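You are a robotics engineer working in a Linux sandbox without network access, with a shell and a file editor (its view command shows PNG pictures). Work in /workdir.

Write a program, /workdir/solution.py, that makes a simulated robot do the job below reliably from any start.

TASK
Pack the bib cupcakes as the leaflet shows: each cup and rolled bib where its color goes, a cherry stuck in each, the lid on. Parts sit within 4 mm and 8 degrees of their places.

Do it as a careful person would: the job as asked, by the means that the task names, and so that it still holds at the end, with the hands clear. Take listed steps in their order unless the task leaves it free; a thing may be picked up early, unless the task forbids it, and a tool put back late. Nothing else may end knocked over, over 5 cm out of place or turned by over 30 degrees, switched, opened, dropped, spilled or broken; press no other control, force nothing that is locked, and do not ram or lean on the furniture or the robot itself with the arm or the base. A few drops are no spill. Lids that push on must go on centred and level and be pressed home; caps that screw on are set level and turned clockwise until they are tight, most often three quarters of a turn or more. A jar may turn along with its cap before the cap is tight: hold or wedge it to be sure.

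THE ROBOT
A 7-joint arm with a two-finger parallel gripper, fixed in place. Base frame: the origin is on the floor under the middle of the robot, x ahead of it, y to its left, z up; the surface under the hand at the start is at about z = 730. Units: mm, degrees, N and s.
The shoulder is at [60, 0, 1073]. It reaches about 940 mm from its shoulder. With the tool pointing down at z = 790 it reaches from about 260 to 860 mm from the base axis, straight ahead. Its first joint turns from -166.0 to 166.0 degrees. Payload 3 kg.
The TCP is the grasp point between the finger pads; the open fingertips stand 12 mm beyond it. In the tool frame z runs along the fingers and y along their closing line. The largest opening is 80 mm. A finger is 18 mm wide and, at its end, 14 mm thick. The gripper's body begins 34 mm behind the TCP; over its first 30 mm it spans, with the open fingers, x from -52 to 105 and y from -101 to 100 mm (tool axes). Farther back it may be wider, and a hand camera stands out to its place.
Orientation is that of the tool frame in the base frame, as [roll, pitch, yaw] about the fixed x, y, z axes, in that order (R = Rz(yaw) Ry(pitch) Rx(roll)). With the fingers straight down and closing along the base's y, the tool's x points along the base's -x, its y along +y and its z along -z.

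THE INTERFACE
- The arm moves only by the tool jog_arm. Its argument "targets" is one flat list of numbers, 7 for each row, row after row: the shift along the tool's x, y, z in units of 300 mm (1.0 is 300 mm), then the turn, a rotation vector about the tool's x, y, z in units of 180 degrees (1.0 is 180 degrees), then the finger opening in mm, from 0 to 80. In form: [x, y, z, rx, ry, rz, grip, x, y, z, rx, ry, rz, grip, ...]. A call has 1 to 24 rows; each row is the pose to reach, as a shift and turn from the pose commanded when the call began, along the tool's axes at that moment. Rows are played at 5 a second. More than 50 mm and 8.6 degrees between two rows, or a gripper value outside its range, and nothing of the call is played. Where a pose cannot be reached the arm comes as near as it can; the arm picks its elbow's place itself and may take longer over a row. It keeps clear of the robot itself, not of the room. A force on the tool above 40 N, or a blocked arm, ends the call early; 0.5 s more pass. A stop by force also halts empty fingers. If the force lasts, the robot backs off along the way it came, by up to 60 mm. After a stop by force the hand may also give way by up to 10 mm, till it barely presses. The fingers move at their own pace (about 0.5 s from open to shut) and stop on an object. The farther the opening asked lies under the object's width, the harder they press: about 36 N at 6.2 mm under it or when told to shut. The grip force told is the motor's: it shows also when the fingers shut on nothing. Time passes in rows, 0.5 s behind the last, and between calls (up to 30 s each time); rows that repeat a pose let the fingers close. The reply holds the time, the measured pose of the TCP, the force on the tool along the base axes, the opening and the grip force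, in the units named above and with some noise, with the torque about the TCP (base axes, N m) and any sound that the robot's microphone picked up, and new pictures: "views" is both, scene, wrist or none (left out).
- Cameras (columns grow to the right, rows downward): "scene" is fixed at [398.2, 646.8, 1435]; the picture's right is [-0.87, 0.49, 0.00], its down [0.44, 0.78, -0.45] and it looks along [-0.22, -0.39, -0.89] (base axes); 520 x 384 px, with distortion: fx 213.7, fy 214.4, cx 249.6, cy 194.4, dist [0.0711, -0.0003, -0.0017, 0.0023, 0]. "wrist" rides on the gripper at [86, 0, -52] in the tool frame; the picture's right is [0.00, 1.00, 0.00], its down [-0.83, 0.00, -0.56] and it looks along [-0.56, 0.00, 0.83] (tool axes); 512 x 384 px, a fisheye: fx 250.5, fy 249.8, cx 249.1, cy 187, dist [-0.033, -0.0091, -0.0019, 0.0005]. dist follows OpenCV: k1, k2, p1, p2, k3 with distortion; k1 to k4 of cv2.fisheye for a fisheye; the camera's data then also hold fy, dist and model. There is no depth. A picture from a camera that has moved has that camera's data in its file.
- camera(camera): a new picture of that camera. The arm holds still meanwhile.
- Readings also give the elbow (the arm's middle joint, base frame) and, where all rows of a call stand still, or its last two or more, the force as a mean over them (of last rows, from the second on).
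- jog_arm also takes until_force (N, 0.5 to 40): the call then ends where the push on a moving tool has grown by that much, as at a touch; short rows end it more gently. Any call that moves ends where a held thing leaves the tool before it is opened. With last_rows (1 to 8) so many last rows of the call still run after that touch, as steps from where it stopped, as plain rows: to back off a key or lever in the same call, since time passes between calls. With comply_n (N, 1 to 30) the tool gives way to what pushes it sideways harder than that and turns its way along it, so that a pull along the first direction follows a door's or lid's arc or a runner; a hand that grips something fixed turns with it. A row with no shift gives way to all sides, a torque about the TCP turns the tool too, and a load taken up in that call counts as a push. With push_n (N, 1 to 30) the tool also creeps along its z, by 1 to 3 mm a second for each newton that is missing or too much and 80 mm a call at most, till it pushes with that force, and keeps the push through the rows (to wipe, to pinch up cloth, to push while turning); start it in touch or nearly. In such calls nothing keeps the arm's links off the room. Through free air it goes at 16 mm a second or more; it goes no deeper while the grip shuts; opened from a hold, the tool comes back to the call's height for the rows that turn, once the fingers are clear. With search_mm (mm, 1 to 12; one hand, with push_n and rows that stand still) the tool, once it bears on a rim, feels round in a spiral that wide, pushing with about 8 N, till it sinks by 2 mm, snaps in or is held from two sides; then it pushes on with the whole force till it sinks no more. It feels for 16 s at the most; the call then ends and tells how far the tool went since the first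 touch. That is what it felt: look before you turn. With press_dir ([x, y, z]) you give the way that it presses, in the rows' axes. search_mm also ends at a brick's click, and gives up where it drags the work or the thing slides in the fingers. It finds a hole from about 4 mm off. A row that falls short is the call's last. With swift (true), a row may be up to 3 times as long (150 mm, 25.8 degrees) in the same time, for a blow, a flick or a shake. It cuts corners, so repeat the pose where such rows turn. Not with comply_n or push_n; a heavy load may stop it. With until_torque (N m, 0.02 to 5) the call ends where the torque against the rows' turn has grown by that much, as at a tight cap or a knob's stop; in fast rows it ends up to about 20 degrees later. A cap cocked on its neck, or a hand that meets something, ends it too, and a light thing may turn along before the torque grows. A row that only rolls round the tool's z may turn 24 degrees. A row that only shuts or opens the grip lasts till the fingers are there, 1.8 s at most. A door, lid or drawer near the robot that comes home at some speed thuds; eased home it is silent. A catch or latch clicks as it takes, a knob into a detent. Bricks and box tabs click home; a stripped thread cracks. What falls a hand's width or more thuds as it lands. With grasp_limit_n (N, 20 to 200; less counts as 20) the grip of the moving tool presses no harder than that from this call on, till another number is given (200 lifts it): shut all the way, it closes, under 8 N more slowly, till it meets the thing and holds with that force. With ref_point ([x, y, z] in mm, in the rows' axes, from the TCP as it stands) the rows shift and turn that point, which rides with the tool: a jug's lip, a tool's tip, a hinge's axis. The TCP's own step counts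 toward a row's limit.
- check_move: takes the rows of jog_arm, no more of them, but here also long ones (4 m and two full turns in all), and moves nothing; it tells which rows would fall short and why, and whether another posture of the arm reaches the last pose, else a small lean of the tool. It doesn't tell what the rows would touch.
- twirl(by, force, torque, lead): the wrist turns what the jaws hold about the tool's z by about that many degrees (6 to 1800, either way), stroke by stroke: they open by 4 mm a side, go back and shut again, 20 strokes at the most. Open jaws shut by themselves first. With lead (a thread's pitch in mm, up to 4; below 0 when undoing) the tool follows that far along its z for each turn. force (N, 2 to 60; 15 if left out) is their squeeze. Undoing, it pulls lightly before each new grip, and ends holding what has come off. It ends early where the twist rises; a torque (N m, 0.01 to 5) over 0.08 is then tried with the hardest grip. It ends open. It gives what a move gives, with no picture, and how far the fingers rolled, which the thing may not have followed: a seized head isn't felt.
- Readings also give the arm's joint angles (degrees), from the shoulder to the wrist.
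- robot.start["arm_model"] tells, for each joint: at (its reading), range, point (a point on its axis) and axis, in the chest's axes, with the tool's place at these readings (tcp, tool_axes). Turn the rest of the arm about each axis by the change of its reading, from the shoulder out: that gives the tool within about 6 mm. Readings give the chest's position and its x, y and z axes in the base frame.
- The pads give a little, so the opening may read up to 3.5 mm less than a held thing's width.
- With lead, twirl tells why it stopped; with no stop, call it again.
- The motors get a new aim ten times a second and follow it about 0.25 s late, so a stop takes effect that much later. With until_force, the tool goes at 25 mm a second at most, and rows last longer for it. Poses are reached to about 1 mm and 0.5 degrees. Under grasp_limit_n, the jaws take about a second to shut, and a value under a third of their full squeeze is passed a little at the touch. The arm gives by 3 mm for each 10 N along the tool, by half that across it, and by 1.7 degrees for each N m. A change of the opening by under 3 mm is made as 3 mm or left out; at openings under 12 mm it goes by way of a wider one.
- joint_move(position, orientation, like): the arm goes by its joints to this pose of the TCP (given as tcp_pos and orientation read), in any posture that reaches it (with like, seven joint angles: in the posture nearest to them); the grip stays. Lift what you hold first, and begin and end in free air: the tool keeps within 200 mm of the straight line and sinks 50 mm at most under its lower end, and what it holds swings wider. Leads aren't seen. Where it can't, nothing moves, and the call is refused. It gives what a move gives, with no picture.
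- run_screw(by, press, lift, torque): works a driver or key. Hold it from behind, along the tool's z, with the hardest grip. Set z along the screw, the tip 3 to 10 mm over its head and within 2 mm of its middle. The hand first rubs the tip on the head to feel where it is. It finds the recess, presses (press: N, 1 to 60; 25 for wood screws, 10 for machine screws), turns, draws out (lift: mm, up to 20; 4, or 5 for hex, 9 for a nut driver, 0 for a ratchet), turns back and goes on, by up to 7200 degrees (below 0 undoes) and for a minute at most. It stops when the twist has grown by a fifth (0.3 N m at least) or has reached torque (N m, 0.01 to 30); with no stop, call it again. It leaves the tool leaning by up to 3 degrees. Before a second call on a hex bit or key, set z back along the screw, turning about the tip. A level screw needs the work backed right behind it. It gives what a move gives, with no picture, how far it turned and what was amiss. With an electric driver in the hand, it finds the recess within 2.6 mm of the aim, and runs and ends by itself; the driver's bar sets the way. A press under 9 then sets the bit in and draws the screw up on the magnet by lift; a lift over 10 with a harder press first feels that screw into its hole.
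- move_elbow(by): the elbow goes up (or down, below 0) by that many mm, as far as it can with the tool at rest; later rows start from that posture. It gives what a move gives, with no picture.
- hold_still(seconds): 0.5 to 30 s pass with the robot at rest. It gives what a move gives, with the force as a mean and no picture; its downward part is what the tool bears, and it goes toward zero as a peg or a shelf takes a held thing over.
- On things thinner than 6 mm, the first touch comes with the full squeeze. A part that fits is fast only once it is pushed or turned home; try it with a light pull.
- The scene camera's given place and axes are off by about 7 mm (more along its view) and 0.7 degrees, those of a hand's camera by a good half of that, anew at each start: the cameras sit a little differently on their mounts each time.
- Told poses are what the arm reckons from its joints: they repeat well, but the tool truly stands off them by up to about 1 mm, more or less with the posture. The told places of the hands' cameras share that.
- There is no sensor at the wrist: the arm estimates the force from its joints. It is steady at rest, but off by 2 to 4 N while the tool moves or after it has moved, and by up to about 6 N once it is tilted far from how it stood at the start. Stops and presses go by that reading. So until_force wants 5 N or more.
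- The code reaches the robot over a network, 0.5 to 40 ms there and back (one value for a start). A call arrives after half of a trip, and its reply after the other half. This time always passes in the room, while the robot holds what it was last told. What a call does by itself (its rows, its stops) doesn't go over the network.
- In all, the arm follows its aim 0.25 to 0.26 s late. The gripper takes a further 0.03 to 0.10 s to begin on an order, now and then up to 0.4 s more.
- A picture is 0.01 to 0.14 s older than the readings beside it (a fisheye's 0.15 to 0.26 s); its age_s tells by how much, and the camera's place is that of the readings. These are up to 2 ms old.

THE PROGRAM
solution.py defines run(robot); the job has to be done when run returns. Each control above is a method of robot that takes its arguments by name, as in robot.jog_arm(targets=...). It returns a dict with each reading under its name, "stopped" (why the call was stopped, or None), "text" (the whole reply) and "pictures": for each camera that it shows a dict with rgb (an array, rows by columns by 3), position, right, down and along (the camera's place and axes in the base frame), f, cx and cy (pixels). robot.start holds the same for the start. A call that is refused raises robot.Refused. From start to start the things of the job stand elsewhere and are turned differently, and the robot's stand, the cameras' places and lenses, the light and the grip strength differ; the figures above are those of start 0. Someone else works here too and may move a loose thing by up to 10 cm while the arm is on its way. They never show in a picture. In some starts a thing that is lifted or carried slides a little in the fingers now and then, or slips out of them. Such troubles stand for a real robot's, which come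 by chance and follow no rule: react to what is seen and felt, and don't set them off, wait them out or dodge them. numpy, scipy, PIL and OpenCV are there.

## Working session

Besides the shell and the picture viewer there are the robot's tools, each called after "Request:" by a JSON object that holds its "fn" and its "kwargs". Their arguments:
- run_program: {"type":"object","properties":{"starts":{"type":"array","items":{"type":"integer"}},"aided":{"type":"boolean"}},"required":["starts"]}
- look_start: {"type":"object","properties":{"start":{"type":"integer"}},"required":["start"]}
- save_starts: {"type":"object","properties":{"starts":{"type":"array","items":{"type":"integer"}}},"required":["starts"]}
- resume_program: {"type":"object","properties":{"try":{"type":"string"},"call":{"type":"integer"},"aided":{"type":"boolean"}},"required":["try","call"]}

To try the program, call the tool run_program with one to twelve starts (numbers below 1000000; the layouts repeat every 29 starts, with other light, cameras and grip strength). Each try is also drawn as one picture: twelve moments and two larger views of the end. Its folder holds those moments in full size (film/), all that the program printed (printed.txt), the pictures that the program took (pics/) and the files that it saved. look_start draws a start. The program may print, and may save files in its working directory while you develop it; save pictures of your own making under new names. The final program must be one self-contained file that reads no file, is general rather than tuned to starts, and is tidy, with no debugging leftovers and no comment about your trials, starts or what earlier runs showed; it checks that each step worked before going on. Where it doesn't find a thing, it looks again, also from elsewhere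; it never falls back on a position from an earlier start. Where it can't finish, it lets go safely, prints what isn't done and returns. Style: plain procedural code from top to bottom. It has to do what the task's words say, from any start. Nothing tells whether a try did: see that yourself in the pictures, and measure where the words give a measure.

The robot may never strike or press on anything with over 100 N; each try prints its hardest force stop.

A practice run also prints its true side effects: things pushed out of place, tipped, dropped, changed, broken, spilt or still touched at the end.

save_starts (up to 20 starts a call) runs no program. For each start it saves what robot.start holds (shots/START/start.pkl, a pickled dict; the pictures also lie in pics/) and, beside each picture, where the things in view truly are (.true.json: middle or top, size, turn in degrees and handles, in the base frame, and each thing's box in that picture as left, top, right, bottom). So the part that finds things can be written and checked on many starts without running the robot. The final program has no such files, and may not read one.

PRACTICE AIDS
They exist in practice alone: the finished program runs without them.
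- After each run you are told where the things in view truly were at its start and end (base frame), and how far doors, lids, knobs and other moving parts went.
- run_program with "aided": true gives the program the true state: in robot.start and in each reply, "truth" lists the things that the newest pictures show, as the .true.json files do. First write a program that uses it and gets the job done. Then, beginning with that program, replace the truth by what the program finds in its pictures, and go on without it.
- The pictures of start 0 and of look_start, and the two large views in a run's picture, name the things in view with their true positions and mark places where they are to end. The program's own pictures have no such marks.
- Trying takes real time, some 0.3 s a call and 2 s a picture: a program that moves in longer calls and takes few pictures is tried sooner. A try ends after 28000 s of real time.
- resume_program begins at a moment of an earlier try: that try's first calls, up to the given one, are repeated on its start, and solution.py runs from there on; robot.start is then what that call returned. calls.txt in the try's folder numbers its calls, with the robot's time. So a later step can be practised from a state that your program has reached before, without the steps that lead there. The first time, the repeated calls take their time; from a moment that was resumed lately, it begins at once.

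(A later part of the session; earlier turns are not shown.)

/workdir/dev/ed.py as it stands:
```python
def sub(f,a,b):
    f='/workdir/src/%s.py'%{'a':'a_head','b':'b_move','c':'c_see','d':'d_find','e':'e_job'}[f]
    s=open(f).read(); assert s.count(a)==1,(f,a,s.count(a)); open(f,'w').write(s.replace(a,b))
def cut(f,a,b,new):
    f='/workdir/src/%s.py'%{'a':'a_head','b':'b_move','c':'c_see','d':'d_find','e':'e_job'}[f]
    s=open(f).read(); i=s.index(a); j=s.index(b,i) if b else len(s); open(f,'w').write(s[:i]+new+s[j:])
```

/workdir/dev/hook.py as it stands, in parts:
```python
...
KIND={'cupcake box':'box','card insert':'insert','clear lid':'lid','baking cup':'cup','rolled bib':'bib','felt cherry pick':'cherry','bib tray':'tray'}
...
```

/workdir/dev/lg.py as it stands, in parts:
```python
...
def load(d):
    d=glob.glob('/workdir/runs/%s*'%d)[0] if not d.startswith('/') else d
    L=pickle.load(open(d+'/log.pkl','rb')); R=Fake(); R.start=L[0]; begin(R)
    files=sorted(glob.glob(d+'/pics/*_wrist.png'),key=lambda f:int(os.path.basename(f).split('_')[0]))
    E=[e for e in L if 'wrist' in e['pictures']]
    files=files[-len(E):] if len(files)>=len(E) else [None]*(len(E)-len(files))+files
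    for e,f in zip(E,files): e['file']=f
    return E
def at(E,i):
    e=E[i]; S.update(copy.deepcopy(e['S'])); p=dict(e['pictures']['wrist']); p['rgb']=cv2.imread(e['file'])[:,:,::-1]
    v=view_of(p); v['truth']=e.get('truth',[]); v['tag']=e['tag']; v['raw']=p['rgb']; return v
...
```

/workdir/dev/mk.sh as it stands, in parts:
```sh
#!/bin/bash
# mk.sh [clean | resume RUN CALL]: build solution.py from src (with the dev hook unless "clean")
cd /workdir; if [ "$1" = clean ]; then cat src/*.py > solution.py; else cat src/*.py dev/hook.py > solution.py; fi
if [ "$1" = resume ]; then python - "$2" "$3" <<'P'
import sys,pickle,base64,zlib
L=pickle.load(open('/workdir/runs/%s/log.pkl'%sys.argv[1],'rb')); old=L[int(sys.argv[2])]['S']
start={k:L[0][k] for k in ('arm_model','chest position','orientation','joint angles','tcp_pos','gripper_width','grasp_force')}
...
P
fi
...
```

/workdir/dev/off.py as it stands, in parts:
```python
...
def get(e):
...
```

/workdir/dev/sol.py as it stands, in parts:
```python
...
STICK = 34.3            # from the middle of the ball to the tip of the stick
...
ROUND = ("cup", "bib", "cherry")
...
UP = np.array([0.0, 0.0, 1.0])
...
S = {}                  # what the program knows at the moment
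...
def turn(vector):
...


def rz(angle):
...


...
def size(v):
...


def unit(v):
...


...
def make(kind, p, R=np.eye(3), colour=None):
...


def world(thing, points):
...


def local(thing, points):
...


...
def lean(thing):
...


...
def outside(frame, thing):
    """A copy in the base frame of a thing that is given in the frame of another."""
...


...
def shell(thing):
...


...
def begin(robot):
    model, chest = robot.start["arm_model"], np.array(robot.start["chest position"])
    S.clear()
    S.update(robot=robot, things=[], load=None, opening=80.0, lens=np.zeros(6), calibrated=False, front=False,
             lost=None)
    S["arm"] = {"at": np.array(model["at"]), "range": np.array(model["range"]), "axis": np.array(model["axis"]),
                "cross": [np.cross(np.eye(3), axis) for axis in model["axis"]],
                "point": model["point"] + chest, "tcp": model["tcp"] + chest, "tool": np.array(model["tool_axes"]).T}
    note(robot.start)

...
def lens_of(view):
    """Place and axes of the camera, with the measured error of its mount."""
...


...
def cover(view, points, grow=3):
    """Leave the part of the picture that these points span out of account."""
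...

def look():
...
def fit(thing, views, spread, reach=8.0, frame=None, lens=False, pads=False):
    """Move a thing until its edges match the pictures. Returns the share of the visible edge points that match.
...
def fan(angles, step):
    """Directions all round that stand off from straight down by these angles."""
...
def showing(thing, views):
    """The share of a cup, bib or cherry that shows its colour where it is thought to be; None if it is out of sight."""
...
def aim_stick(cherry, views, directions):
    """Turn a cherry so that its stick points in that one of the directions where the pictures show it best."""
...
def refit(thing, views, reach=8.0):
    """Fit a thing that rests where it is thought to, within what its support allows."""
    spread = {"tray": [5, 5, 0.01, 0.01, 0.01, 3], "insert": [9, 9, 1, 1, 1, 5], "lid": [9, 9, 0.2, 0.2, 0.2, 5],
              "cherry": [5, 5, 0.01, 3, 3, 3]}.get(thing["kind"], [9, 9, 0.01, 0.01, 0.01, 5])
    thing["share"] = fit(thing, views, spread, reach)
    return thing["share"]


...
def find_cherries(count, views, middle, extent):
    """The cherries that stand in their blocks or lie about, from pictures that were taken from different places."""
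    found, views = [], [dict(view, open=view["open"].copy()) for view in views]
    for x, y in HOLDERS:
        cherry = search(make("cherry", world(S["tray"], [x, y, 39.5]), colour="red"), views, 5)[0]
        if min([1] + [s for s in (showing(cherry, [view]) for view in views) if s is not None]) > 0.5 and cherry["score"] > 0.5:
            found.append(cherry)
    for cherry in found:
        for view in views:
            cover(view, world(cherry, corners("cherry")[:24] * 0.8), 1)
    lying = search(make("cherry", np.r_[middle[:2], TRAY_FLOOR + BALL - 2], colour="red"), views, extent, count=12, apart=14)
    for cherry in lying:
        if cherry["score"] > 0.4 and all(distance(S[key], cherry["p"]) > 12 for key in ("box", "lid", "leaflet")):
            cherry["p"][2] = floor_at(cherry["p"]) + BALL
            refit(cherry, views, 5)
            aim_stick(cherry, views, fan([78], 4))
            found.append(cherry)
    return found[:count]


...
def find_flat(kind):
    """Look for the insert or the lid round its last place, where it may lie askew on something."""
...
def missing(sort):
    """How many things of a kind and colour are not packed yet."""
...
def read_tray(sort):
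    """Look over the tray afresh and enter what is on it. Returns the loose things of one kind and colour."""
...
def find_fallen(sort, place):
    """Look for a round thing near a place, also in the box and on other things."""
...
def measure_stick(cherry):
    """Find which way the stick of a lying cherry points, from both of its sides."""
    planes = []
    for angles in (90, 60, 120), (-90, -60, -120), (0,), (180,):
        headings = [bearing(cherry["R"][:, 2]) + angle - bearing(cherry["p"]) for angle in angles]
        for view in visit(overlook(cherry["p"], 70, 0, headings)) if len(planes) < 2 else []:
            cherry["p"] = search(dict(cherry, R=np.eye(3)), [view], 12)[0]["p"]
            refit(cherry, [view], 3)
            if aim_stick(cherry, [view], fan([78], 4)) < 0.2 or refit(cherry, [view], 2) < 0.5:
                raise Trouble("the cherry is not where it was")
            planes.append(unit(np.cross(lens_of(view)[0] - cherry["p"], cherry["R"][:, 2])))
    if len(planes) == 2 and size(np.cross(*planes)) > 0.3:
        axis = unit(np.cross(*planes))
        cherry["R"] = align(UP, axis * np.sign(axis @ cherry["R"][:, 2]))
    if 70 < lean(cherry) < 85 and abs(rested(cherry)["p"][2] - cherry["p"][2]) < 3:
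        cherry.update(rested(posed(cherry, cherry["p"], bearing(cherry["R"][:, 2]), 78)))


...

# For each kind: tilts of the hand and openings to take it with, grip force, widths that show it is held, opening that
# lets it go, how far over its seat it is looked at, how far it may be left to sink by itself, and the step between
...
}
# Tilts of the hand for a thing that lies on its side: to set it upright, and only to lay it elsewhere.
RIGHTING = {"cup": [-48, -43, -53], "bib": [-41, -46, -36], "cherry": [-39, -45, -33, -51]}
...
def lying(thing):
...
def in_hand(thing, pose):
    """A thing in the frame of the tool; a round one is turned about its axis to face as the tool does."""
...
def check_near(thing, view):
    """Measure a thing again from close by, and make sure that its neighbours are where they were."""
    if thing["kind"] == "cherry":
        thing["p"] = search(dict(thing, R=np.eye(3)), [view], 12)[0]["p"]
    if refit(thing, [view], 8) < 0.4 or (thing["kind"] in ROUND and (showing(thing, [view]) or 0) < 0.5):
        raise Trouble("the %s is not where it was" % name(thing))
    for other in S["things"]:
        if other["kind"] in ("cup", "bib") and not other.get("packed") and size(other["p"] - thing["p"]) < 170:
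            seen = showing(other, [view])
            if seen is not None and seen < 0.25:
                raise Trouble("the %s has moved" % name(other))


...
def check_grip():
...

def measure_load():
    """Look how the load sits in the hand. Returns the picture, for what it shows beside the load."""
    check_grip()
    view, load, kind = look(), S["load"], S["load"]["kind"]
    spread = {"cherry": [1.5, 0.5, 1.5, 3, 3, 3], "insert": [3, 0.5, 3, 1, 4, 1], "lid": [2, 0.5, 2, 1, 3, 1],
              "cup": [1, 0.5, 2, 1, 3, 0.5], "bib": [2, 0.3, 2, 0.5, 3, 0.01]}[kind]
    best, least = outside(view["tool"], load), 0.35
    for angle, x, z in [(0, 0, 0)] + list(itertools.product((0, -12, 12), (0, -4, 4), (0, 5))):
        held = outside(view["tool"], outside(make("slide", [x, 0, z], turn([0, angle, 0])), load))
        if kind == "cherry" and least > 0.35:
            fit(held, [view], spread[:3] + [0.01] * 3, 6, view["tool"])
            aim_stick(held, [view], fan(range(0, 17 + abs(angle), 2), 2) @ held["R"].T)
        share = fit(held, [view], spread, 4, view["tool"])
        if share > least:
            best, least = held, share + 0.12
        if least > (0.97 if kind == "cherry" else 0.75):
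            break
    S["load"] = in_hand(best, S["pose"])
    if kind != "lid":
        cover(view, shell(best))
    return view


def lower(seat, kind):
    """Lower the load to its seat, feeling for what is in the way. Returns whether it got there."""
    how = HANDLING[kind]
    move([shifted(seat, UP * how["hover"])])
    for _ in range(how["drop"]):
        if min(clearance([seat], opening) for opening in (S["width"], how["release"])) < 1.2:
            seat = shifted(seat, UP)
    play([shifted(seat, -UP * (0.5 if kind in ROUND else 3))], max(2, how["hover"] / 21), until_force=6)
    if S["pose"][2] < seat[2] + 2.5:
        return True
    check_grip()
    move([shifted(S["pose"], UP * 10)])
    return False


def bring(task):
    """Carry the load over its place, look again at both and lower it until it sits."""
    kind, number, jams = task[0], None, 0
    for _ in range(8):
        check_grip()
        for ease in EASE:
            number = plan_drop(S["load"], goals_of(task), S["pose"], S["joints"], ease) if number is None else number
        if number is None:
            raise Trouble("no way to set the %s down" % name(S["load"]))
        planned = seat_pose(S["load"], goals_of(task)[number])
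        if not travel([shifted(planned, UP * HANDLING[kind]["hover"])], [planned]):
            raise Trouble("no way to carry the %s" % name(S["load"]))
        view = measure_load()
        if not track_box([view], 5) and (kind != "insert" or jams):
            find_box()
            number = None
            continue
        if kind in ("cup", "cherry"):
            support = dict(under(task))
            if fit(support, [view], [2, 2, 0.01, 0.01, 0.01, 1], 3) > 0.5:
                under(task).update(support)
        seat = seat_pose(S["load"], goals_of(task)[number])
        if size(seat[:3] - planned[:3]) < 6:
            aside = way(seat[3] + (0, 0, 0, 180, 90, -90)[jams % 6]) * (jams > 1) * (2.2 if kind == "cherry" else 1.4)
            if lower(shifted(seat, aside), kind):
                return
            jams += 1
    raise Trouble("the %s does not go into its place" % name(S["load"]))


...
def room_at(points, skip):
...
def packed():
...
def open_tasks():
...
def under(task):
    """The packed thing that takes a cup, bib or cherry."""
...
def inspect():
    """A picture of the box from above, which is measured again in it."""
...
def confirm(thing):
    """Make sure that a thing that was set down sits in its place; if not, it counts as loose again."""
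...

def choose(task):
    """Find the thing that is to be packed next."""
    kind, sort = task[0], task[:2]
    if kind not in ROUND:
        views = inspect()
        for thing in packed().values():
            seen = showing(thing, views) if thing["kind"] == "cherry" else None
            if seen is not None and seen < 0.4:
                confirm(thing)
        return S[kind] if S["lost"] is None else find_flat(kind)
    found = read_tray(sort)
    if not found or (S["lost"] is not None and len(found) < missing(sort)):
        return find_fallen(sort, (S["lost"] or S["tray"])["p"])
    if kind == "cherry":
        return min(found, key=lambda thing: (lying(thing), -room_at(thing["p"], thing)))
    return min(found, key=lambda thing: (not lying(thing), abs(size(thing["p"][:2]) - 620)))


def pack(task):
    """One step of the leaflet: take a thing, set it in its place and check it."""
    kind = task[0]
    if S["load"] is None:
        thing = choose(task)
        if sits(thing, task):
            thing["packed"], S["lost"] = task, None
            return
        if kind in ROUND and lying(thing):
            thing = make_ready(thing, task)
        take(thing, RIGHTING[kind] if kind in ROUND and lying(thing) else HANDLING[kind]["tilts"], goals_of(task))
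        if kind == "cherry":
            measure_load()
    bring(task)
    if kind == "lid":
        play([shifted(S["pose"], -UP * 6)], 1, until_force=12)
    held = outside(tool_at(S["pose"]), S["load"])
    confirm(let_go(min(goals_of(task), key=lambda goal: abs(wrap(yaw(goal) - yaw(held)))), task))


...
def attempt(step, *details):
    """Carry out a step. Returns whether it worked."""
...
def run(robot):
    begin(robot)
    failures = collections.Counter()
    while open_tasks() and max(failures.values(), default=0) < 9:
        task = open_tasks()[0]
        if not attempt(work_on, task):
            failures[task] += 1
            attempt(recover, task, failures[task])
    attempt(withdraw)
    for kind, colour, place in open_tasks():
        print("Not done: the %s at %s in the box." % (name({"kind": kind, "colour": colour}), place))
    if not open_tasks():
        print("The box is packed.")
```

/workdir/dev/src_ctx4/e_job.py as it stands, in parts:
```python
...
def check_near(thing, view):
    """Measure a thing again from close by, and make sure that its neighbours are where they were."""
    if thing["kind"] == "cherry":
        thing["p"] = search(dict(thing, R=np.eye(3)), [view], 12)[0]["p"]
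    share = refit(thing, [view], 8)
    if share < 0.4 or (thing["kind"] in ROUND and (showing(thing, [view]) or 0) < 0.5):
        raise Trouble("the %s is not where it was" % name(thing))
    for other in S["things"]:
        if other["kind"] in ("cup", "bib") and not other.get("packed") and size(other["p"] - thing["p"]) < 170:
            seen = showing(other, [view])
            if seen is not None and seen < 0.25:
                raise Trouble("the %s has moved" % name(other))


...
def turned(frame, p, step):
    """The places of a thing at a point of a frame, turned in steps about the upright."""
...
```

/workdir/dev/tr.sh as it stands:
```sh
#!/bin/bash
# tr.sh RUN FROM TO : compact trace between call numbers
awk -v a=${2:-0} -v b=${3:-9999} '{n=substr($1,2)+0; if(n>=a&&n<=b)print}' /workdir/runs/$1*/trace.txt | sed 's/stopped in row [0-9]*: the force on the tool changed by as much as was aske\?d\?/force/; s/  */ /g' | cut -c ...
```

View /workdir/dev/a.png

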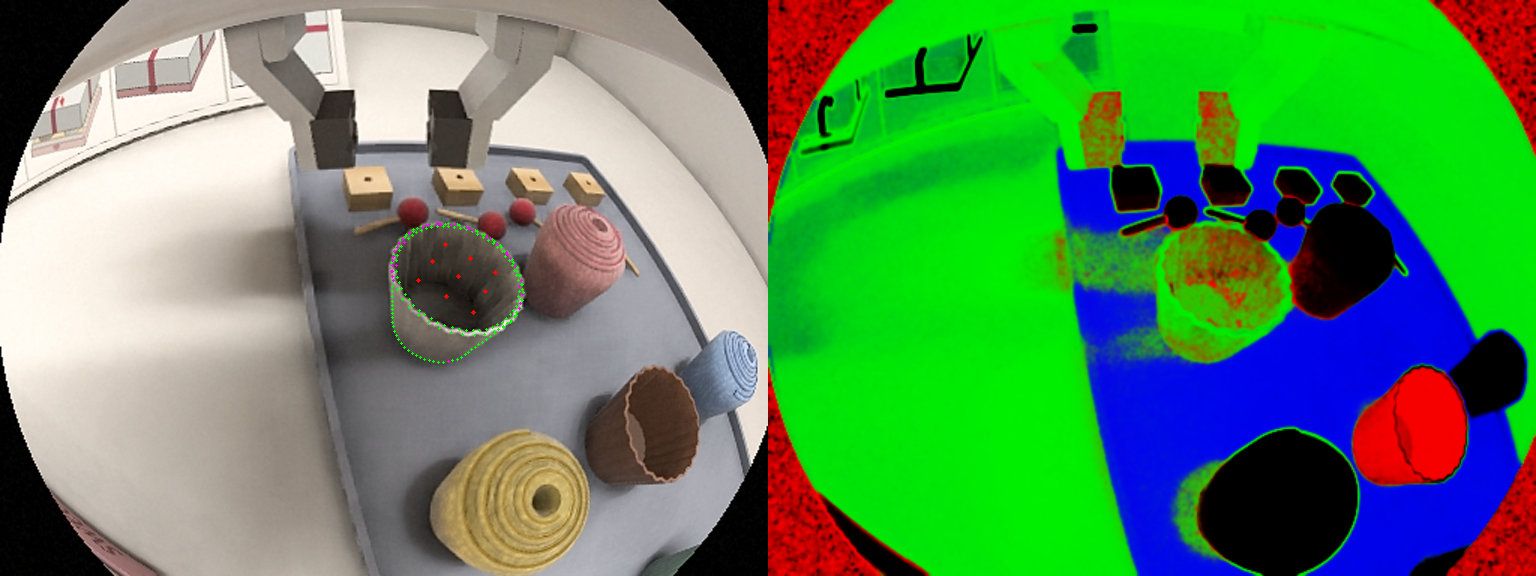

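```bash
cd /workdir/dev; ./tr.sh 026_start121 447 560 170 | grep -v 'fit box' | grep -v 'find_flat: fit'| cut -c1-150 | tail -32; echo; ./tr.sh 026_start137 300 999 170 | grep -v 'fit box' | grep -v 'find_flat: fit' | grep -B14 -A12 'not in its place' | cut -c1-150
```

```text
c457 p125 : plan None 0.1s
c457 p125 : plan None 0.5s
c464 p125 : swept to [646.8 491.6 743.8]
c468 p127 : examine cherry [649.3 508.4 742.5] err [-1. 0.9 0.1] dir 3 lean 84.0/78 {'score': 0.95, 'share': 0.99, 'mark': 0.86}
c473 p129 : stick err [-0.8 0.7 0.1] dir -0 lean 78.0/78
c476 p130 take/check_near: fit cherry 1.00 err [-1. 0.6 0.2] dir 1 lean 78.2/78
c481 p130 : took cherry pose [648. 508. 838. -74. -39. 0.] w 16.5 j [35. 54. -0. 74. 52. 50. 75.]
c482 p131 : load [-5.6 0.1 6.3] [-0.63, -0.2, -0.76] w 16.5 err [-0.5 1. 0.6] dir 1 lean 79.1/79 1.0 1.0 1
c486 p132 bring: load [-7. 0. 6.6] [-0.63, -0.21, -0.75] w 16.5 err [-1. 0.7 0.4] lean 0.6/1 0.81 0.84 37
c486 p132 bring: fit pink bib 1.00 err [-2.1 3. 0. ] lean 0.0/0
c488 p132 bring: seated pose [347.8 500.7 810.1 121.6 39.3 -12.9] dz 5.8 j [ 36. 31. 23. 124. 93. 19. -156.]
c495 p134 confirm: examine cherry [343.9 509.3 803.3] err [-0.1 1.3 -0.4] lean 0.0/0 {'score': 0.89, 'share': 1.0, 'mark': 0.21}
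c497 p134 read_tray: elbow [ 31. 24. 1. 102. -1. 54. 3.] t 1102.6 moved [ 0.5 0.1 -0.1]
c500 p136 : tray [('cherry*', 0.41)]
c506 p138 : stick err [-0.4 0.2 0.1] dir 170 lean 78.0/78
c508 p139 take/check_near: fit cherry 1.00 err [-0.5 0.7 -0.5] dir 171 lean 75.0/78
c513 p139 : took cherry pose [690. 484. 838. 175. -39. 0.] w 16.5 j [ 42. 53. -4. 80. -55. 30. -90.]
c514 p140 : load [-5.2 -0.6 7.3] [-0.58, 0.2, -0.79] w 16.5 err [-0.9 1. -0.5] dir 172 lean 75.7/78 0.81 0.85 37
c516 p141 bring: load [-4.4 -0.4 6.5] [-0.59, 0.19, -0.78] w 16.5 err [-0.5 0.7 0.7] lean 1.2/3 0.71 0.79 37
c516 p141 bring: fit yellow bib 0.98 err [-2.5 0.9 0. ] lean 0.0/0
c518 p141 bring: seated pose [327. 584.2 812.8 182.1 36.7 11.6] dz 6.6 j [ 36. 61. 34. 72. -5. 83. -118.]
c525 p143 confirm: examine cherry [322.9 582.4 803.6] err [ 0.9 0.4 -0.1] lean 0.0/4 {'score': 0.95, 'share': 1.0, 'mark': 0.41}
c525 p143 confirm: TROUBLE the cherry is not in its place
c530 p145 : tray [('cherry*', 0.0)]
c532 p146 measure_stick: TROUBLE the cherry is not where it was
c537 p148 : tray [('cherry*', 0.0)]
c539 p149 measure_stick: TROUBLE the cherry is not where it was
c546 p152 recover: find_flat lid [304.8 838.8 734.6] err [-1.3 -0.3 -0.4] yaw 0.1 lean 0.2/0 {'score': 1.02, 'share': 0.84}
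c550 p154 : tray [('cherry*', 0.0)]
c552 p155 measure_stick: TROUBLE the cherry is not where it was
c557 p157 : tray [('cherry*', 0.0)]
c559 p158 measure_stick: TROUBLE the cherry is not where it was

c329 p85 : took cherry pose [541. 301. 836. 51. -39. 0.] w 16.6 j [ 50. 46. -18. 87. 1. 86. -19.]
c330 p86 : load [-5. -0.2 6.3] [-0.67, -0.02, -0.75] w 16.6 err [0.9 0.5 0.3] dir -0 lean 80.9/79 0.96 0.96 1
c332 p87 bring: load [-3.5 -0.3 5.9] [-0.7, -0.02, -0.71] w 16.6 err [ 1.5 -2.9 0. ] lean 3.2/2 0.96 0.96 1
c332 p87 bring: fit pink bib 0.79 err [-0.9 3.5 -0. ] lean 0.0/0
c334 p87 bring/lower: STOP force [348.5 482.8 826.8] F [-1.1 1. -1. ] w 16.6
c335 p87 bring: JAM pose [348.6 482.9 836.5 114.1 44.9 -1.5] dz 31.1 j [ 26. 27. 29. 128. 81. 26. -138.]
c337 p88 bring: load [-5.4 -0.1 6.5] [-0.67, -0.03, -0.74] w 16.6 err [ 0.2 -0.9 0.2] lean 2.5/9 0.92 0.92 1
c337 p88 bring: fit pink bib 0.98 err [-2.1 3.3 -0. ] lean 0.0/0
c339 p88 bring/lower: STOP force [348.9 480.7 827.6] F [-0.7 0.7 -0.2] w 16.6
c340 p88 bring: JAM pose [348.9 480. 837.7 114.2 42.2 -1.5] dz 32.8 j [ 27. 26. 29. 129. 78. 24. -135.]
c342 p89 bring: load [-7.4 -0.1 7.3] [-0.59, -0.02, -0.81] w 16.6 err [-0.1 0.9 0.4] lean 5.6/14 0.92 0.92 1
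c342 p89 bring: fit pink bib 1.00 err [-2. 2.8 -0. ] lean 0.0/0
c344 p89 bring: seated pose [348.9 480.4 809.3 114.1 36. -1. ] dz 4.0 j [ 31. 30. 27. 127. 71. 19. -129.]
c351 p91 confirm: examine cherry [348.3 486.3 799.6] err [-0.4 2. 0.2] dir -175 lean 84.0/80 {'score': 0.88, 'share': 1.0, 'mark': 0.85}
c351 p91 confirm: TROUBLE the cherry is not in its place
c354 p91 read_tray: elbow [ 34. 7. 2. 127. -1. 46. 4.] t 769.1 moved [ 0.2 -0.3 -0.2]
c357 p93 : tray [('cherry*', 0.54), ('cherry*', 0.0)]
c362 p95 : stick err [ 0.7 -0.3 0.1] dir -1 lean 78.0/78
c362 p95 : plan None 0.1s
c362 p95 : plan None 0.4s
c368 p95 : swept to [647.6 311.2 743.8]
c372 p97 : examine cherry [651.9 311.5 743.2] err [ 0.3 0.4 -0. ] dir 170 lean 80.0/78 {'score': 0.94, 'share': 0.97, 'mark': 0.97}
c377 p99 : stick err [1.3 0.2 0.1] dir 171 lean 78.0/78
c379 p100 take/check_near: fit cherry 1.00 err [0.8 0.5 0.2] dir 170 lean 78.2/78
c384 p100 : took cherry pose [653. 315. 837. 72. -33. -0.] w 15.9 j [ 40. 56. -11. 66. -12. 85. -35.]
c385 p101 : load [-1. -0.5 7.8] [-0.65, -0.39, -0.65] w 15.9 err [0.2 0.4 0. ] dir 172 lean 78.8/78 1.0 1.0 1
c387 p102 bring: load [-1.7 -0.1 8.1] [-0.66, -0.38, -0.65] w 15.9 err [-0.4 0.6 1.3] lean 1.2/1 0.88 0.88 1
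```

```bash
cd /workdir/dev; python lg.py 026_start121 2 1.5 1 65 74 91 119
```

```text
(no output)
```

View /workdir/dev/a.png

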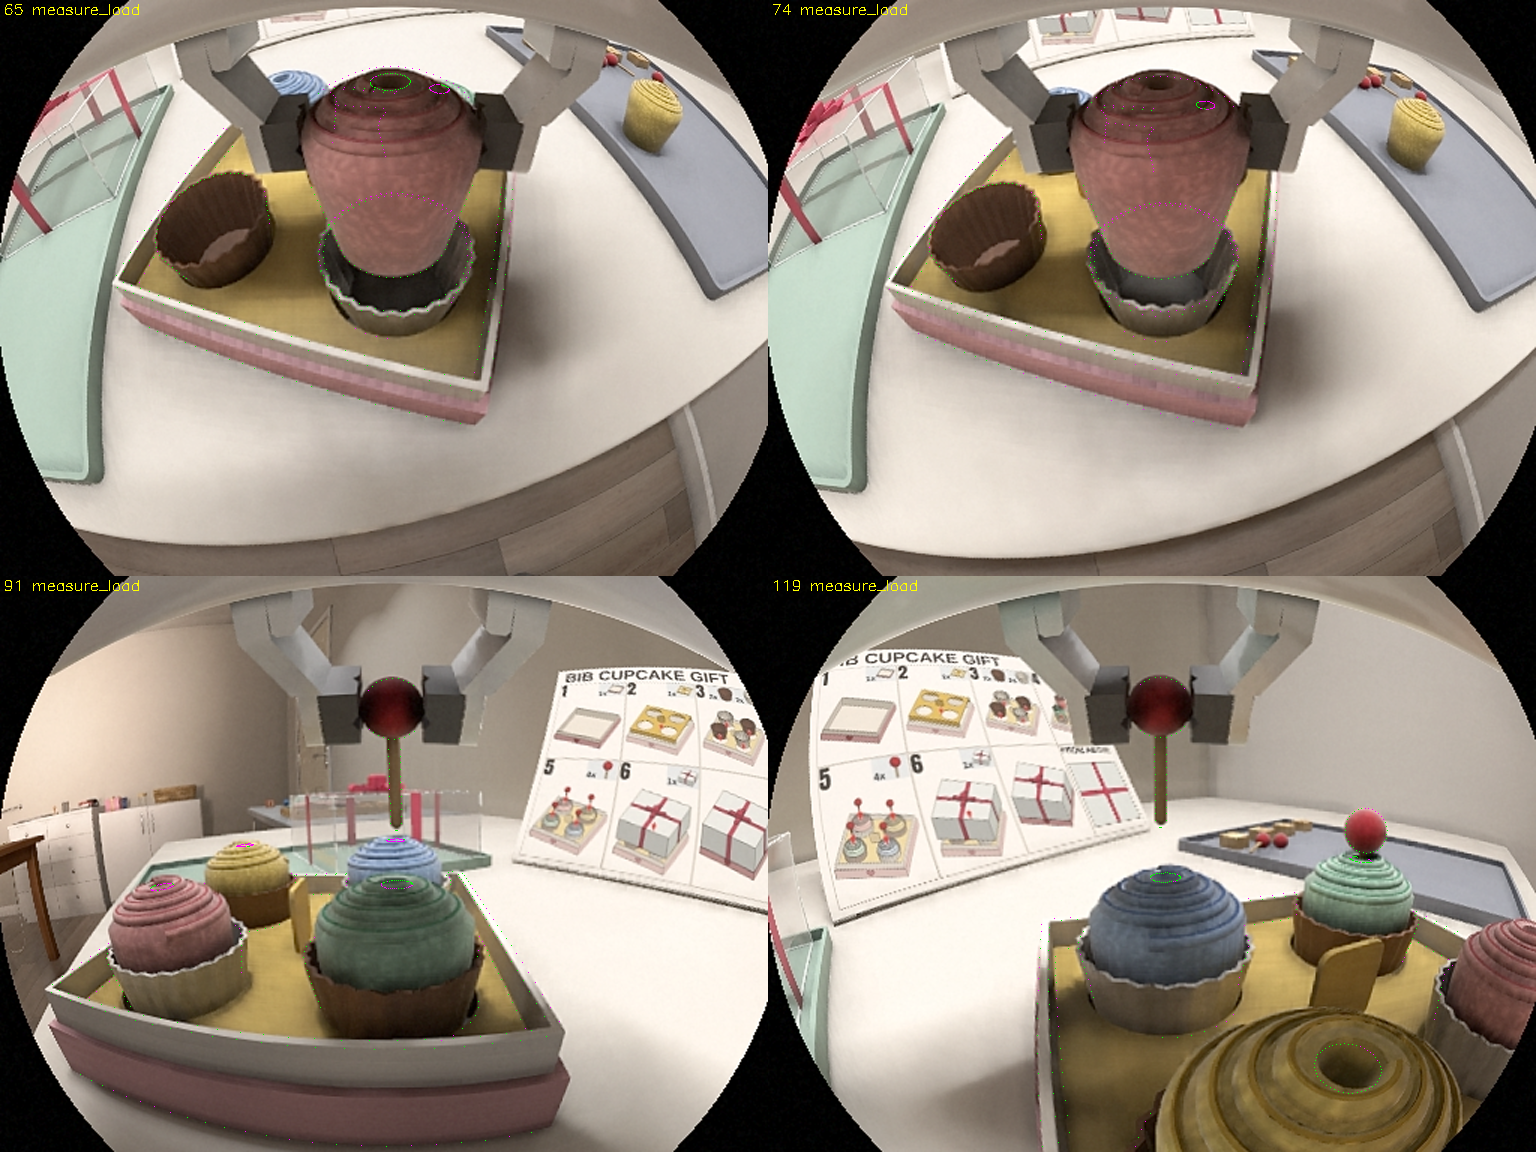

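```bash
cd /workdir/dev; cat > q21.py <<'E'
# in-hand cherry variants: tip and ball relative to the nominal grip
from lg import *
for run in sys.argv[1:]:
    E=load(run)
    for i,e in enumerate(E):
        if e['tag']=='measure_load':
            at(E,i); nom=copy.deepcopy(S['load']); out='%s p%d'%(run[-8:],i)
            for j in (i,i+1):
                if j>=len(E) or not E[j]['tag'].endswith('measure_load'): continue
                v=at(E,j); tool=v['tool']; x=min([x for x in v['truth'] if KIND.get(x['name'])=='cherry'],key=lambda x:size(x['centre']-tool['p']))
                n=outside(tool,nom); out+=' | nom e%s l%.0f/%d'%((world(n,-UP*12.7)-x['centre'])@tool['R'],lean(n),x['tilt'])
                h=outside(tool,nom); d=unit(h['p']-lens_of(v)[0]); y=tool['R'][:,1]; y=unit(y-d*(y@d))
                fr=make('f',h['p'],np.c_[np.cross(y,d),y,d])
                q=fit(h,[v],[1.5,.5,.01,3,3,3],4,fr)
                out+=' fit %.2f ball%s tip%s'%(q,(h['p']-n['p'])@fr['R'][:,:2],(world(h,-UP*STICK)-world(n,-UP*STICK))@fr['R'][:,[2,1]])
            print(out.replace('  ',' ').replace('[ ','['))
E
python q21.py 026_start121 026_start137 026_start150 026_start166 025_start118
```

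```text
start121 p90 | nom e[-1.6 1. -0.3] l77/79 fit 0.98 ball[0.7 -0.3] tip[-2.6 -1.1] | nom e[-1.5 0.6 0.7] l4/3 fit 0.96 ball[0.3 0. ] tip[-2.6 -1.1]
start121 p118 | nom e[-0.7 0.4 -0.5] l77/78 fit 1.00 ball[0.8 0.1] tip[-1.2 0.2] | nom e[-0.2 0. -1.1] l1/0 fit 0.98 ball[0.2 0.1] tip[-1.1 0. ]
start121 p131 | nom e[0.8 -0.2 0.1] l78/79 fit 1.00 ball[0.4 0.1] tip[-0.5 -0.1] | nom e[-0.3 0.3 0.1] l1/1 fit 0.83 ball[-0.2 -0.1] tip[1. 0.2]
start121 p140 | nom e[-0.7 -0.3 -0.5] l75/78 fit 0.83 ball[0.1 -0.6] tip[-0.3 -0.7] | nom e[-1.3 -0.4 0. ] l0/3 fit 0.67 ball[-0.2 -0.2] tip[-0.5 0. ]
start137 p53 | nom e[-0.3 0. -0.3] l78/80 fit 0.98 ball[-0.2 -0.3] tip[0.6 -0.9] | nom e[-0.4 0.7 -3. ] l1/6 fit 0.94 ball[1.9 -0.3] tip[3.3 -2.4]
start137 p71 | nom e[-0.7 0.3 -0.9] l79/79 fit 0.96 ball[-0.2 -0.1] tip[-1.4 -0.1] | nom e[-0.4 0.2 -0.6] l1/2 fit 0.90 ball[0.3 -0.2] tip[-0.7 -1.1]
start137 p86 | nom e[-1.3 -0.5 -0.5] l78/79 fit 0.96 ball[0.2 -0.2] tip[-1.9 0.4] | nom e[-0.3 -0.1 -0.9] l2/2 fit 0.96 ball[0.6 -0.2] tip[-2.7 0.3]
start137 p101 | nom e[-0.3 0.6 0.5] l78/78 fit 1.00 ball[-0.6 -0.5] tip[-0.8 -0.7] | nom e[-0.4 0.4 -0.6] l1/1 fit 0.90 ball[-0.7 0. ] tip[-0.2 -0.7]
start137 p130 | nom e[-1.4 -1.1 -2. ] l80/80 fit 0.98 ball[1.3 0.2] tip[-1.4 2.2] | nom e[-0.9 -0.8 -1. ] l4/3 fit 0.85 ball[1. 0.1] tip[-1.7 2.1]
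start150 p66 | nom e[-0.4 0.2 -0.5] l78/79 fit 0.98 ball[-0. -0.] tip[-1.5 -0. ] | nom e[-0.4 -0.1 0.8] l2/1 fit 0.94 ball[-0.3 0.1] tip[-0.5 -0.1]
start150 p79 | nom e[-1.2 0.1 0.1] l78/80 fit 0.96 ball[0.4 -0.5] tip[0.7 -0.5] | nom e[-0.6 0.5 -0.7] l1/3 fit 0.94 ball[0.3 -0.2] tip[-1.3 0.2]
start150 p97 | nom e[-0.6 -0.6 0. ] l77/79 fit 0.96 ball[0. -0.1] tip[-2.  0.2] | nom e[-0.8 0.6 0.3] l3/1 fit 0.92 ball[-0.2 0.1] tip[0.9 -0. ]
start150 p106 | nom e[-1.1 -1.1 -0.1] l77/79 fit 0.98 ball[-0.1 -0.3] tip[0.4 -0. ] | nom e[-1.2 -0.2 0.9] l1/3 fit 0.96 ball[0. 0.] tip[-2.2 1.7]
start166 p56 | nom e[-0.4 1.  0.1] l76/79 fit 0.98 ball[0.2 0.5] tip[1.7 -0.2] | nom e[-0.3 0.8 0.3] l1/4 fit 0.94 ball[-0.1 0.3] tip[-0.3 -0.6]
start166 p74 | nom e[-0.1 0.  0.2] l77/79 fit 0.96 ball[0.2 0. ] tip[2.2 -0.6] | nom e[-0.9 0.  0. ] l2/3 fit 0.94 ball[-0.2 0.1] tip[2.4 -0.7]
start166 p88 | nom e[0.5 0.6 -0. ] l78/79 fit 0.98 ball[0.1 -0. ] tip[-1.4 -0.5] | nom e[-0.4 0.4 0.2] l2/1 fit 0.98 ball[-0.5 0.1] tip[0. -0.7]
start166 p101 | nom e[-0.4 0.3 0.9] l76/78 fit 0.98 ball[-0.4 0.2] tip[0.3 0.4] | nom e[0.1 0.4 1. ] l0/2 fit 0.92 ball[-0.2 -0.4] tip[-2.2 -0.8]
start118 p54 | nom e[-0.8 0. -0.3] l78/78 fit 0.94 ball[-0.1 -0.4] tip[2.2 -0.3] | nom e[0.1 0.1 -0.5] l2/2 fit 0.96 ball[0.2 -0.5] tip[-0.3 -0.7]
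start118 p86 | nom e[-1.4 0.7 0.5] l75/80 fit 0.96 ball[0.1 -0.4] tip[-3.1 -0.6] | nom e[-1.1 0.6 1.2] l4/1 fit 0.96 ball[0. -0.1] tip[-1.9 -0.5]
start118 p99 | nom e[-0.7 -0. -0.3] l78/79 fit 0.96 ball[0.4 -0.4] tip[0.3 -0.6] | nom e[-1.7 0.4 -0.2] l1/1 fit 0.76 ball[0.4 -0.2] tip[-0.3 -0.7]
start118 p112 | nom e[-1.5 -0.4 0.1] l76/77 fit 0.96 ball[0.6 -0.1] tip[-1.8 0.5] | nom e[-1.3 0.2 0.9] l2/1 fit 0.96 ball[-0.3 0. ] tip[-1.  0.6]
```

```bash
cd /workdir/dev; for r in 026_start121 026_start137 026_start150 026_start166; do ./tr.sh $r 0 999 170 | grep -A2 'bring: load.* w 1[56]' | grep 'fit box' | sed 's/.*fit box//; s/lean.*//; s/err//' | tr '\n' ';'; echo; ./tr.sh $r 0 999 170 | grep 'confirm/inspect: fit box' | tail -5| sed 's/.*fit box//; s/lean.*//; s/err//' | tr '\n' ';'; echo; echo; done; ./tr.sh 026_start121 196 216 170 | grep -v 'fit box'; for r in 026_start150 026_start166; do ./tr.sh $r 0 999 150 | grep -B2 'TROUBLE\|JAM' | grep -v 'fit box\|STOP\|^--' | head -24; done
```

```text
 0.81  [-1. 1.7 -0. ] yaw 0.1 ; 0.83  [-1.1 1.6 -0. ] yaw 0.1 ; 0.72  [-1.1 1.7 -0. ] yaw 0.2 ; 0.66  [-1.1 1.9 -0. ] yaw 0.2 ; 0.73  [-0.9 1. -0. ] yaw 0.0 ; 0.79  [-1.3 1.7 -0. ] yaw -0.1 ; 0.94  [-0.1 0.7 -0. ] yaw -0.2 ;
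 0.79  [-0.4 0.7 -0. ] yaw -0.3 ; 0.76  [-0.3 0.1 -0. ] yaw -0.3 ; 0.76  [-0.4 0.4 -0. ] yaw -0.3 ; 0.77  [-0.8 1.3 -0. ] yaw -0.1 ; 0.77  [-0.9 1.2 -0. ] yaw -0.1 ;

 0.81  [-0.8 0.7 -0. ] yaw 0.2 ; 0.87  [-0.4 0.4 -0. ] yaw 0.3 ; 0.85  [-0.5 0.8 -0. ] yaw 0.3 ; 0.84  [-0.6 0.9 -0. ] yaw 0.1 ; 0.85  [-0.6 0.5 -0. ] yaw 0.1 ; 0.84  [-0.7 0.6 -0. ] yaw 0.2 ; 0.87  [-0.5 0.5 -0. ] yaw 0.3 ; 0.83  [-0.3 0.4 -0. ] yaw 0.3 ; 0.87  [-0.6 0.6 -0. ] yaw 0.2 ; 0.82  [-0.4 0.7 -0. ] yaw 0.2 ; 0.84  [-0.5 0.7 -0. ] yaw 0.2 ; 0.84  [-0.3 0.7 -0. ] yaw 0.2 ; 0.84  [-0.5 0.3 -0. ] yaw 0.3 ; 0.80  [-0.7 0.3 -0. ] yaw 0.3 ; 0.83  [-0.4 0.5 -0. ] yaw 0.4 ; 0.84  [-0.8 0.4 -0. ] yaw 0.4 ;
 0.96  [-0.3 0.7 -0. ] yaw 0.2 ; 0.96  [-0.2 0.8 -0. ] yaw 0.2 ; 0.92  [-0.2 0.7 -0. ] yaw 0.2 ; 0.92  [-0.4 0.5 -0. ] yaw 0.2 ; 0.91  [-0.2 0.8 -0. ] yaw 0.2 ;

 0.75  [-0.9 0.6 -0. ] yaw 0.1 ; 0.71  [-1.2 0.1 -0. ] yaw -0.1 ; 0.86  [-1.1 1. -0. ] yaw -0.0 ; 0.68  [-1.2 0.9 -0. ] yaw -0.4 ;
 0.79  [-0.7 0.4 -0. ] yaw -0.0 ; 0.80  [-0.7 0.2 -0. ] yaw -0.0 ; 0.81  [-0.9 0.4 -0. ] yaw -0.0 ; 0.80  [-0.8 0.4 -0. ] yaw -0.1 ; 0.48  [-1.9 -0.1 -0. ] yaw -0.1 ;

 0.78  [-0.9 0.2 -0. ] yaw 0.4 ; 0.90  [-1.2 -0.3 -0. ] yaw 0.4 ; 0.83  [-0.5 0.3 -0. ] yaw 0.4 ; 0.66  [-1. -0.2 -0. ] yaw 0.7 ;
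 0.86  [-0.6 -0.1 -0. ] yaw 0.5 ; 0.88  [-0.5 -0.5 -0. ] yaw 0.4 ; 0.87  [-0.8 -0.3 -0. ] yaw 0.4 ; 0.86  [-0.5 0. -0. ] yaw 0.4 ; 0.56  [-0.5 -0.6 -0. ] yaw 0.3 ;

c196 p60 bring: load [-2.7 -0.1 46.9] [0.13, 0.02, -0.99] w 45.9 err [-0.4 1.4 -2.9] lean 7.4/0 0.72 0.72 1
c198 p60 bring: seated pose [399. 605.4 787.2 31.8 -7.5 1.2] dz 3.4 j [59. 50. 1. 84. 4. 52. 25.]
c203 p61 confirm: fit blue bib 0.98 err [ 0.3 1.2 -0. ] lean 0.0/0
c205 p62 : tray [('pink bib', 0.73), ('yellow bib', 0.86)]
c207 p63 take/check_near: fit pink bib 0.83 err [ 0.4 1. -0.8] lean 0.0/0
c212 p63 : took pink bib pose [700. 416. 864. 34. -0. 0.] w 45.6 j [37. 54. -7. 67. 6. 60. -4.]
c214 p64 bring: load [ 2. 0.2 41.2] [0.07, 0.01, -1.0] w 45.6 err [-2.8 -0.6 3.3] lean 4.3/0 0.71 0.71 1
c216 p65 bring: load [ 3.1 0.3 38. ] [0.13, 0.01, -0.99] w 45.6 err [-5.4 -2. 6.6] lean 3.6/4 0.75 0.75 1
c65 p20 : tray [('green bib', 0.99), ('blue bib', 0.69), ('pink bib', 0.7), ('yellow bib', 0.92), ('brown cup', 0.81), ('white cup', 0.54), ('white cu
c67 p21 take/check_near: fit white cup 0.72 err [-0.3 -0.1 0. ] lean 0.0/0
c67 p21 take/check_near: TROUBLE the white cup is not where it was
c88 p26 : tray [('green bib', 1.0), ('blue bib', 0.77), ('pink bib', 0.77), ('yellow bib', 0.91), ('brown cup', 0.84), ('white cup', 0.52)]
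c90 p27 take/check_near: fit white cup 0.79 err [-0.1 0.4 0. ] lean 0.0/0
c90 p27 take/check_near: TROUBLE the white cup is not where it was
c93 p28 : tray [('green bib', 0.97), ('blue bib', 0.75), ('pink bib', 0.72), ('yellow bib', 0.9), ('brown cup', 0.77), ('white cup', 0.48)]
c95 p29 take/check_near: fit white cup 0.73 err [-0. 0.9 0. ] lean 0.0/0
c95 p29 take/check_near: TROUBLE the white cup is not where it was
c45 p16 : tray [('green bib', 0.83), ('blue bib', 0.87), ('pink bib', 0.76), ('yellow bib', 0.8), ('brown cup', 0.72), ('brown cup', 0.59), ('white cu
c47 p17 take/check_near: fit brown cup 0.00 err [-89.4 2.4 -0. ] lean 0.0/0
c47 p17 take/check_near: TROUBLE the brown cup is not where it was
```

```bash
cd /workdir/dev; python - <<'E'
from ed import *
cut('e','def measure_load','def lower','''def measure_load(jammed=False):
    """Look how the load sits in the hand. Returns the picture, for what it shows beside the load.

    One picture tells little about depth, so a round thing keeps its depth unless it has plainly slid or turned.
    """
    check_grip()
    view, load, kind = look(), S["load"], S["load"]["kind"]
    tool, spread = view["tool"], np.array(HANDLING[kind]["play"])
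    best = outside(tool, load)
    least = fit(best, [view], spread * ([0.005, 1, 1, 1, 0.005, 1] if kind in ROUND else 1), 4, tool) + 0.18
    if least < 0.5 or (kind == "cherry" and (jammed or size(local(tool, best["p"]) - load["p"]) > 1.7)):
        best, least = outside(tool, load), 0.35
    for angle, x, z in itertools.product((0, -12, 12), (0, -4, 4), (0, 5)):
        if least > (0.85 if kind == "cherry" else 0.75):
            break
        held = outside(tool, outside(make("slide", [x, 0, z], turn([0, angle, 0])), load))
        if kind == "cherry":
            fit(held, [view], spread * [1, 1, 1, 0.005, 0.005, 0.005], 6, tool)
            aim_stick(held, [view], fan(range(0, 13 + abs(angle), 2), 2) @ held["R"].T)
        share = fit(held, [view], spread, 4, tool)
        if share > least:
            best, least = held, share + 0.12
    S["load"] = in_hand(best, S["pose"])
    if kind != "lid":
        cover(view, shell(best))
    return view


''')
cut('e','# For each kind: tilts','# Tilts of the hand for a thing','''# For each kind: tilts of the hand and openings to take it with, grip force, widths that show it is held, how far it
# may sit off along and about the tool's axes, opening that lets it go, how far over its seat it is looked at, how far
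# it may be left to sink by itself, and the step between the turns in which it may sit.
HANDLING = {
    "insert": {"tilts": [0, -10, -20, 10], "openings": [34], "force": 30, "widths": (0.3, 4.5),
               "play": (3, 0.5, 3, 1, 4, 1), "release": 20, "hover": 42, "drop": 0, "step": 180},
    "cup": {"tilts": [0, -8, -16, 8, 16], "openings": [20, 15], "force": 24, "widths": (0.6, 8),
            "play": (1, 0.5, 2, 1, 3, 0.5), "release": 13, "hover": 42, "drop": 2, "step": 15},
    "bib": {"tilts": [0, -8, -16, 8, 16], "openings": [68, 58], "force": 30, "widths": (38, 50),
            "play": (1, 0.3, 2, 0.5, 3, 0.01), "release": 55, "hover": 44, "drop": 7, "step": 15},
    "cherry": {"tilts": [0, -15, 15, -30, 27, 38], "openings": [34, 26, 23], "force": 40, "widths": (13, 19),
               "play": (0.7, 0.5, 1.5, 3, 3, 3), "release": 28, "hover": 38, "drop": 7, "step": 15},
    "lid": {"tilts": [0, 8, 14, 20, 25, 30, -10], "openings": [40], "force": 200, "widths": (14, 20),
            "play": (2, 0.5, 2, 1, 3, 1), "release": 34, "hover": 66, "drop": 0, "step": 90},
}
''')
sub('e','view = measure_load()\n','view = measure_load(jams > 0)\n')
sub('e','''        if kind in ("cup", "cherry"):
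            support = dict(under(task))
            if fit(support, [view], [2, 2, 0.01, 0.01, 0.01, 1], 3) > 0.5:
                under(task).update(support)
''','''        if kind in ("cup", "cherry"):
            support, sight = dict(under(task)), make("frame", under(task)["p"], rz(S["pose"][3]))
            spread = [2, 2, 0.01, 0.01, 0.01, 1] if kind == "cup" else [0.01, 2, 2, 0.01, 0.01, 0.01]
            if fit(support, [view], spread, 3, sight) > 0.5:
                under(task).update(p=np.r_[support["p"][:2], under(task)["p"][2]], R=support["R"])
''')
sub('e','''    if refit(thing, [view], 8) < 0.4 or (thing["kind"] in ROUND and (showing(thing, [view]) or 0) < 0.5):
''','''    share = refit(thing, [view], 8)
    if share < 0.4 or (thing["kind"] in ROUND and share + (showing(thing, [view]) or 0) < 0.95):
''')
sub('d',''', "lid": [9, 9, 0.2, 0.2, 0.2, 5],
              "cherry": [5, 5, 0.01, 3, 3, 3]}''',''', "lid": [9, 9, 0.2, 0.2, 0.2, 5],
              "cherry": [5, 5, 0.01, 0.01, 0.01, 3]}''')
sub('d','or refit(cherry, [view], 2) < 0.5:','or fit(cherry, [view], [5, 5, 0.01, 3, 3, 3], 2) < 0.5:')
sub('d','''            refit(cherry, views, 5)
            aim_stick(cherry, views, fan([78], 4))
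            found.append(cherry)
''','''            if refit(cherry, views, 5) > 0.15:
                aim_stick(cherry, views, fan([78], 4))
                found.append(cherry)
''')
cut('e','def choose','def pack(','''def choose(task):
    """Find the thing that is to be packed next; after failures, another one."""
    kind, sort = task[0], task[:2]
    if kind not in ROUND:
        views = inspect()
        for thing in packed().values():
            seen = showing(thing, views) if thing["kind"] == "cherry" else None
            if seen is not None and seen < 0.4:
                confirm(thing)
        return S[kind] if S["lost"] is None else find_flat(kind)
    found = read_tray(sort)
    number = S["failures"][task] // 3 % (len(found) + 1)
    if number == len(found) or (S["lost"] is not None and len(found) < missing(sort)):
        return find_fallen(sort, (S["lost"] or S["tray"])["p"])
    if kind == "cherry":
        return sorted(found, key=lambda thing: (lying(thing), -room_at(thing["p"], thing)))[number]
    return sorted(found, key=lambda thing: (not lying(thing), abs(size(thing["p"][:2]) - 620)))[number]


''')
sub('e','''    failures = collections.Counter()
    while open_tasks() and max(failures.values(), default=0) < 9:
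        task = open_tasks()[0]
        if not attempt(work_on, task):
            failures[task] += 1
            attempt(recover, task, failures[task])
''','''    while open_tasks() and S["failures"][open_tasks()[0]] < 12:
        task = open_tasks()[0]
        if not attempt(work_on, task):
            S["failures"][task] += 1
            attempt(recover, task, S["failures"][task])
''')
sub('b','lost=None)','lost=None, failures=collections.Counter())')
E
cat > q22.py <<'E'
# replay measure_load on logged pictures, from the load as gripped
from lg import *
import sol
res={}
for run in sys.argv[1:]:
    E=load(run); prev=None
    for i,e in enumerate(E):
        if e['tag'].endswith('measure_load'):
            v=at(E,i)
            if E[i-1]['tag'].endswith('measure_load'):
                if S['load']['kind']!='cherry' or E[i-1]['tag']!='measure_load': continue
                S['load']=prev
            sol.look=lambda: v
            n=[]; f0=sol.fit
            def f(*a,**k): q=f0(*a,**k); n.append(q); return q
            sol.fit=f; measure_load(); sol.fit=f0; prev=S['load']
            t=outside(v['tool'],S['load']); mid=world(t,UP*{'insert':24,'lid':48,'cup':19,'bib':28,'cherry':-12.7}[t['kind']])
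            x=min([x for x in v['truth'] if KIND.get(x['name'])==t['kind']],key=lambda x:size(x['centre']-mid))
            d=(mid-x['centre'])
            res.setdefault(t['kind'],[]).append('%.2f%s:%.1f,%.1f,%.0f/%d'%(n[0],'*'*(len(n)>1),size(d[:2]),d[2],lean(t),x['tilt']))
for k in sorted(res): print(k,*res[k])
E
python q22.py 026_start121 026_start137 026_start150 026_start166 025_start118
```

```text
bib 0.79:2.1,-1.0,0/1 0.62:1.7,-0.6,0/0 0.62:2.1,-1.5,0/0 0.60:1.6,-0.2,0/0 0.90:1.9,-0.2,0/0 0.78:2.6,-0.0,1/0 0.81:1.5,0.1,0/0 0.83:1.4,0.7,0/0 0.87:1.5,-0.3,0/0 0.94:1.0,-0.2,0/0 0.66:1.7,0.1,1/0 0.83:1.1,0.3,0/0 0.89:0.4,0.3,0/0 0.88:0.8,0.0,0/0 0.96:1.2,0.6,1/1 0.96:1.0,-0.3,1/0 0.82:1.7,0.0,0/0 0.84:1.9,0.3,0/0 0.74:0.5,-0.3,0/0 0.86:0.8,-0.2,0/0 0.86:1.5,0.2,1/0
cherry 0.98:0.9,-1.5,77/79 0.94:1.8,0.3,4/3 1.00:0.5,-0.8,77/78 0.98:0.4,0.7,1/0 1.00:1.0,-0.0,78/79 0.79:0.5,0.3,1/1 0.81:1.2,-0.0,75/78 0.67:1.2,0.8,1/3 0.96:0.8,0.3,78/80 0.96*:1.2,0.7,4/6 0.96:1.2,0.4,79/79 0.90:0.4,0.4,2/2 0.98:1.2,-0.7,78/79 0.81:0.1,0.4,2/2 0.98:0.4,-0.1,78/78 0.88:1.0,1.2,1/1 0.98:1.3,-0.5,80/80 0.87:0.9,0.4,3/3 0.98:0.6,-0.0,78/79 0.94:0.6,-0.1,2/1 0.98:0.6,-1.2,78/80 0.94:0.5,0.6,1/3 0.98:0.6,-0.6,77/79 0.92:0.8,0.5,3/1 0.98:1.6,-0.5,77/79 0.96:1.5,-0.1,2/3 0.98:1.3,-0.4,76/79 0.92:0.9,0.0,1/4 0.98:0.4,-0.6,77/79 0.92:0.6,0.7,1/3 1.00:0.7,0.1,78/79 0.98:0.2,0.6,2/1 0.98:0.6,-0.6,76/78 0.92:0.5,-0.8,1/2 0.98:1.2,-0.2,77/78 0.94:0.4,0.1,1/2 0.96:1.2,-1.0,75/80 0.96:1.6,-0.2,4/1 0.98:0.7,-0.6,78/79 0.78:1.6,0.8,0/1 0.96:0.9,-1.4,76/77 0.98:1.3,0.5,2/1
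cup 0.95:1.0,0.0,0/1 0.79:0.4,1.3,1/1 0.89:0.4,0.5,1/1 0.89:1.5,0.5,1/0 1.00:0.5,0.8,1/1 0.67:0.6,0.3,2/0 0.98:0.8,-0.1,2/1 0.95:0.5,0.6,1/1 0.98:1.1,0.9,1/0 0.71:0.5,0.5,0/1 0.65:1.0,0.1,1/1 0.97:1.0,0.4,1/1 0.94:0.5,0.6,1/0 0.64:1.0,0.1,1/0 0.92:0.7,-0.0,1/1 0.97:1.0,0.2,1/1 0.90:0.5,-0.6,0/1 0.85:0.3,0.2,1/1 0.92:0.4,-0.2,1/0 0.94:0.9,-0.5,0/1
insert 0.94:0.9,0.2,0/0 0.96:1.0,0.0,0/0 0.96:1.1,0.3,0/0 0.96:0.5,-0.0,0/0 0.97:0.6,0.3,0/0
lid 0.73:0.6,-1.7,0/0 0.86:0.3,-1.8,1/0 0.85:0.5,-1.7,1/0
```

```bash
cd /workdir; sed -n '1,3p;349,353p' runs/026_start137/calls.txt | cut -c1-120; dev/mk.sh resume 026_start137 351
```

```text
1 1.8 s jog_arm
2 2.2 s camera
3 5.3 s jog_arm
349 759.0 s camera
350 762.8 s jog_arm
351 763.3 s camera
352 765.0 s jog_arm
353 767.5 s jog_arm
1749 solution.py
```

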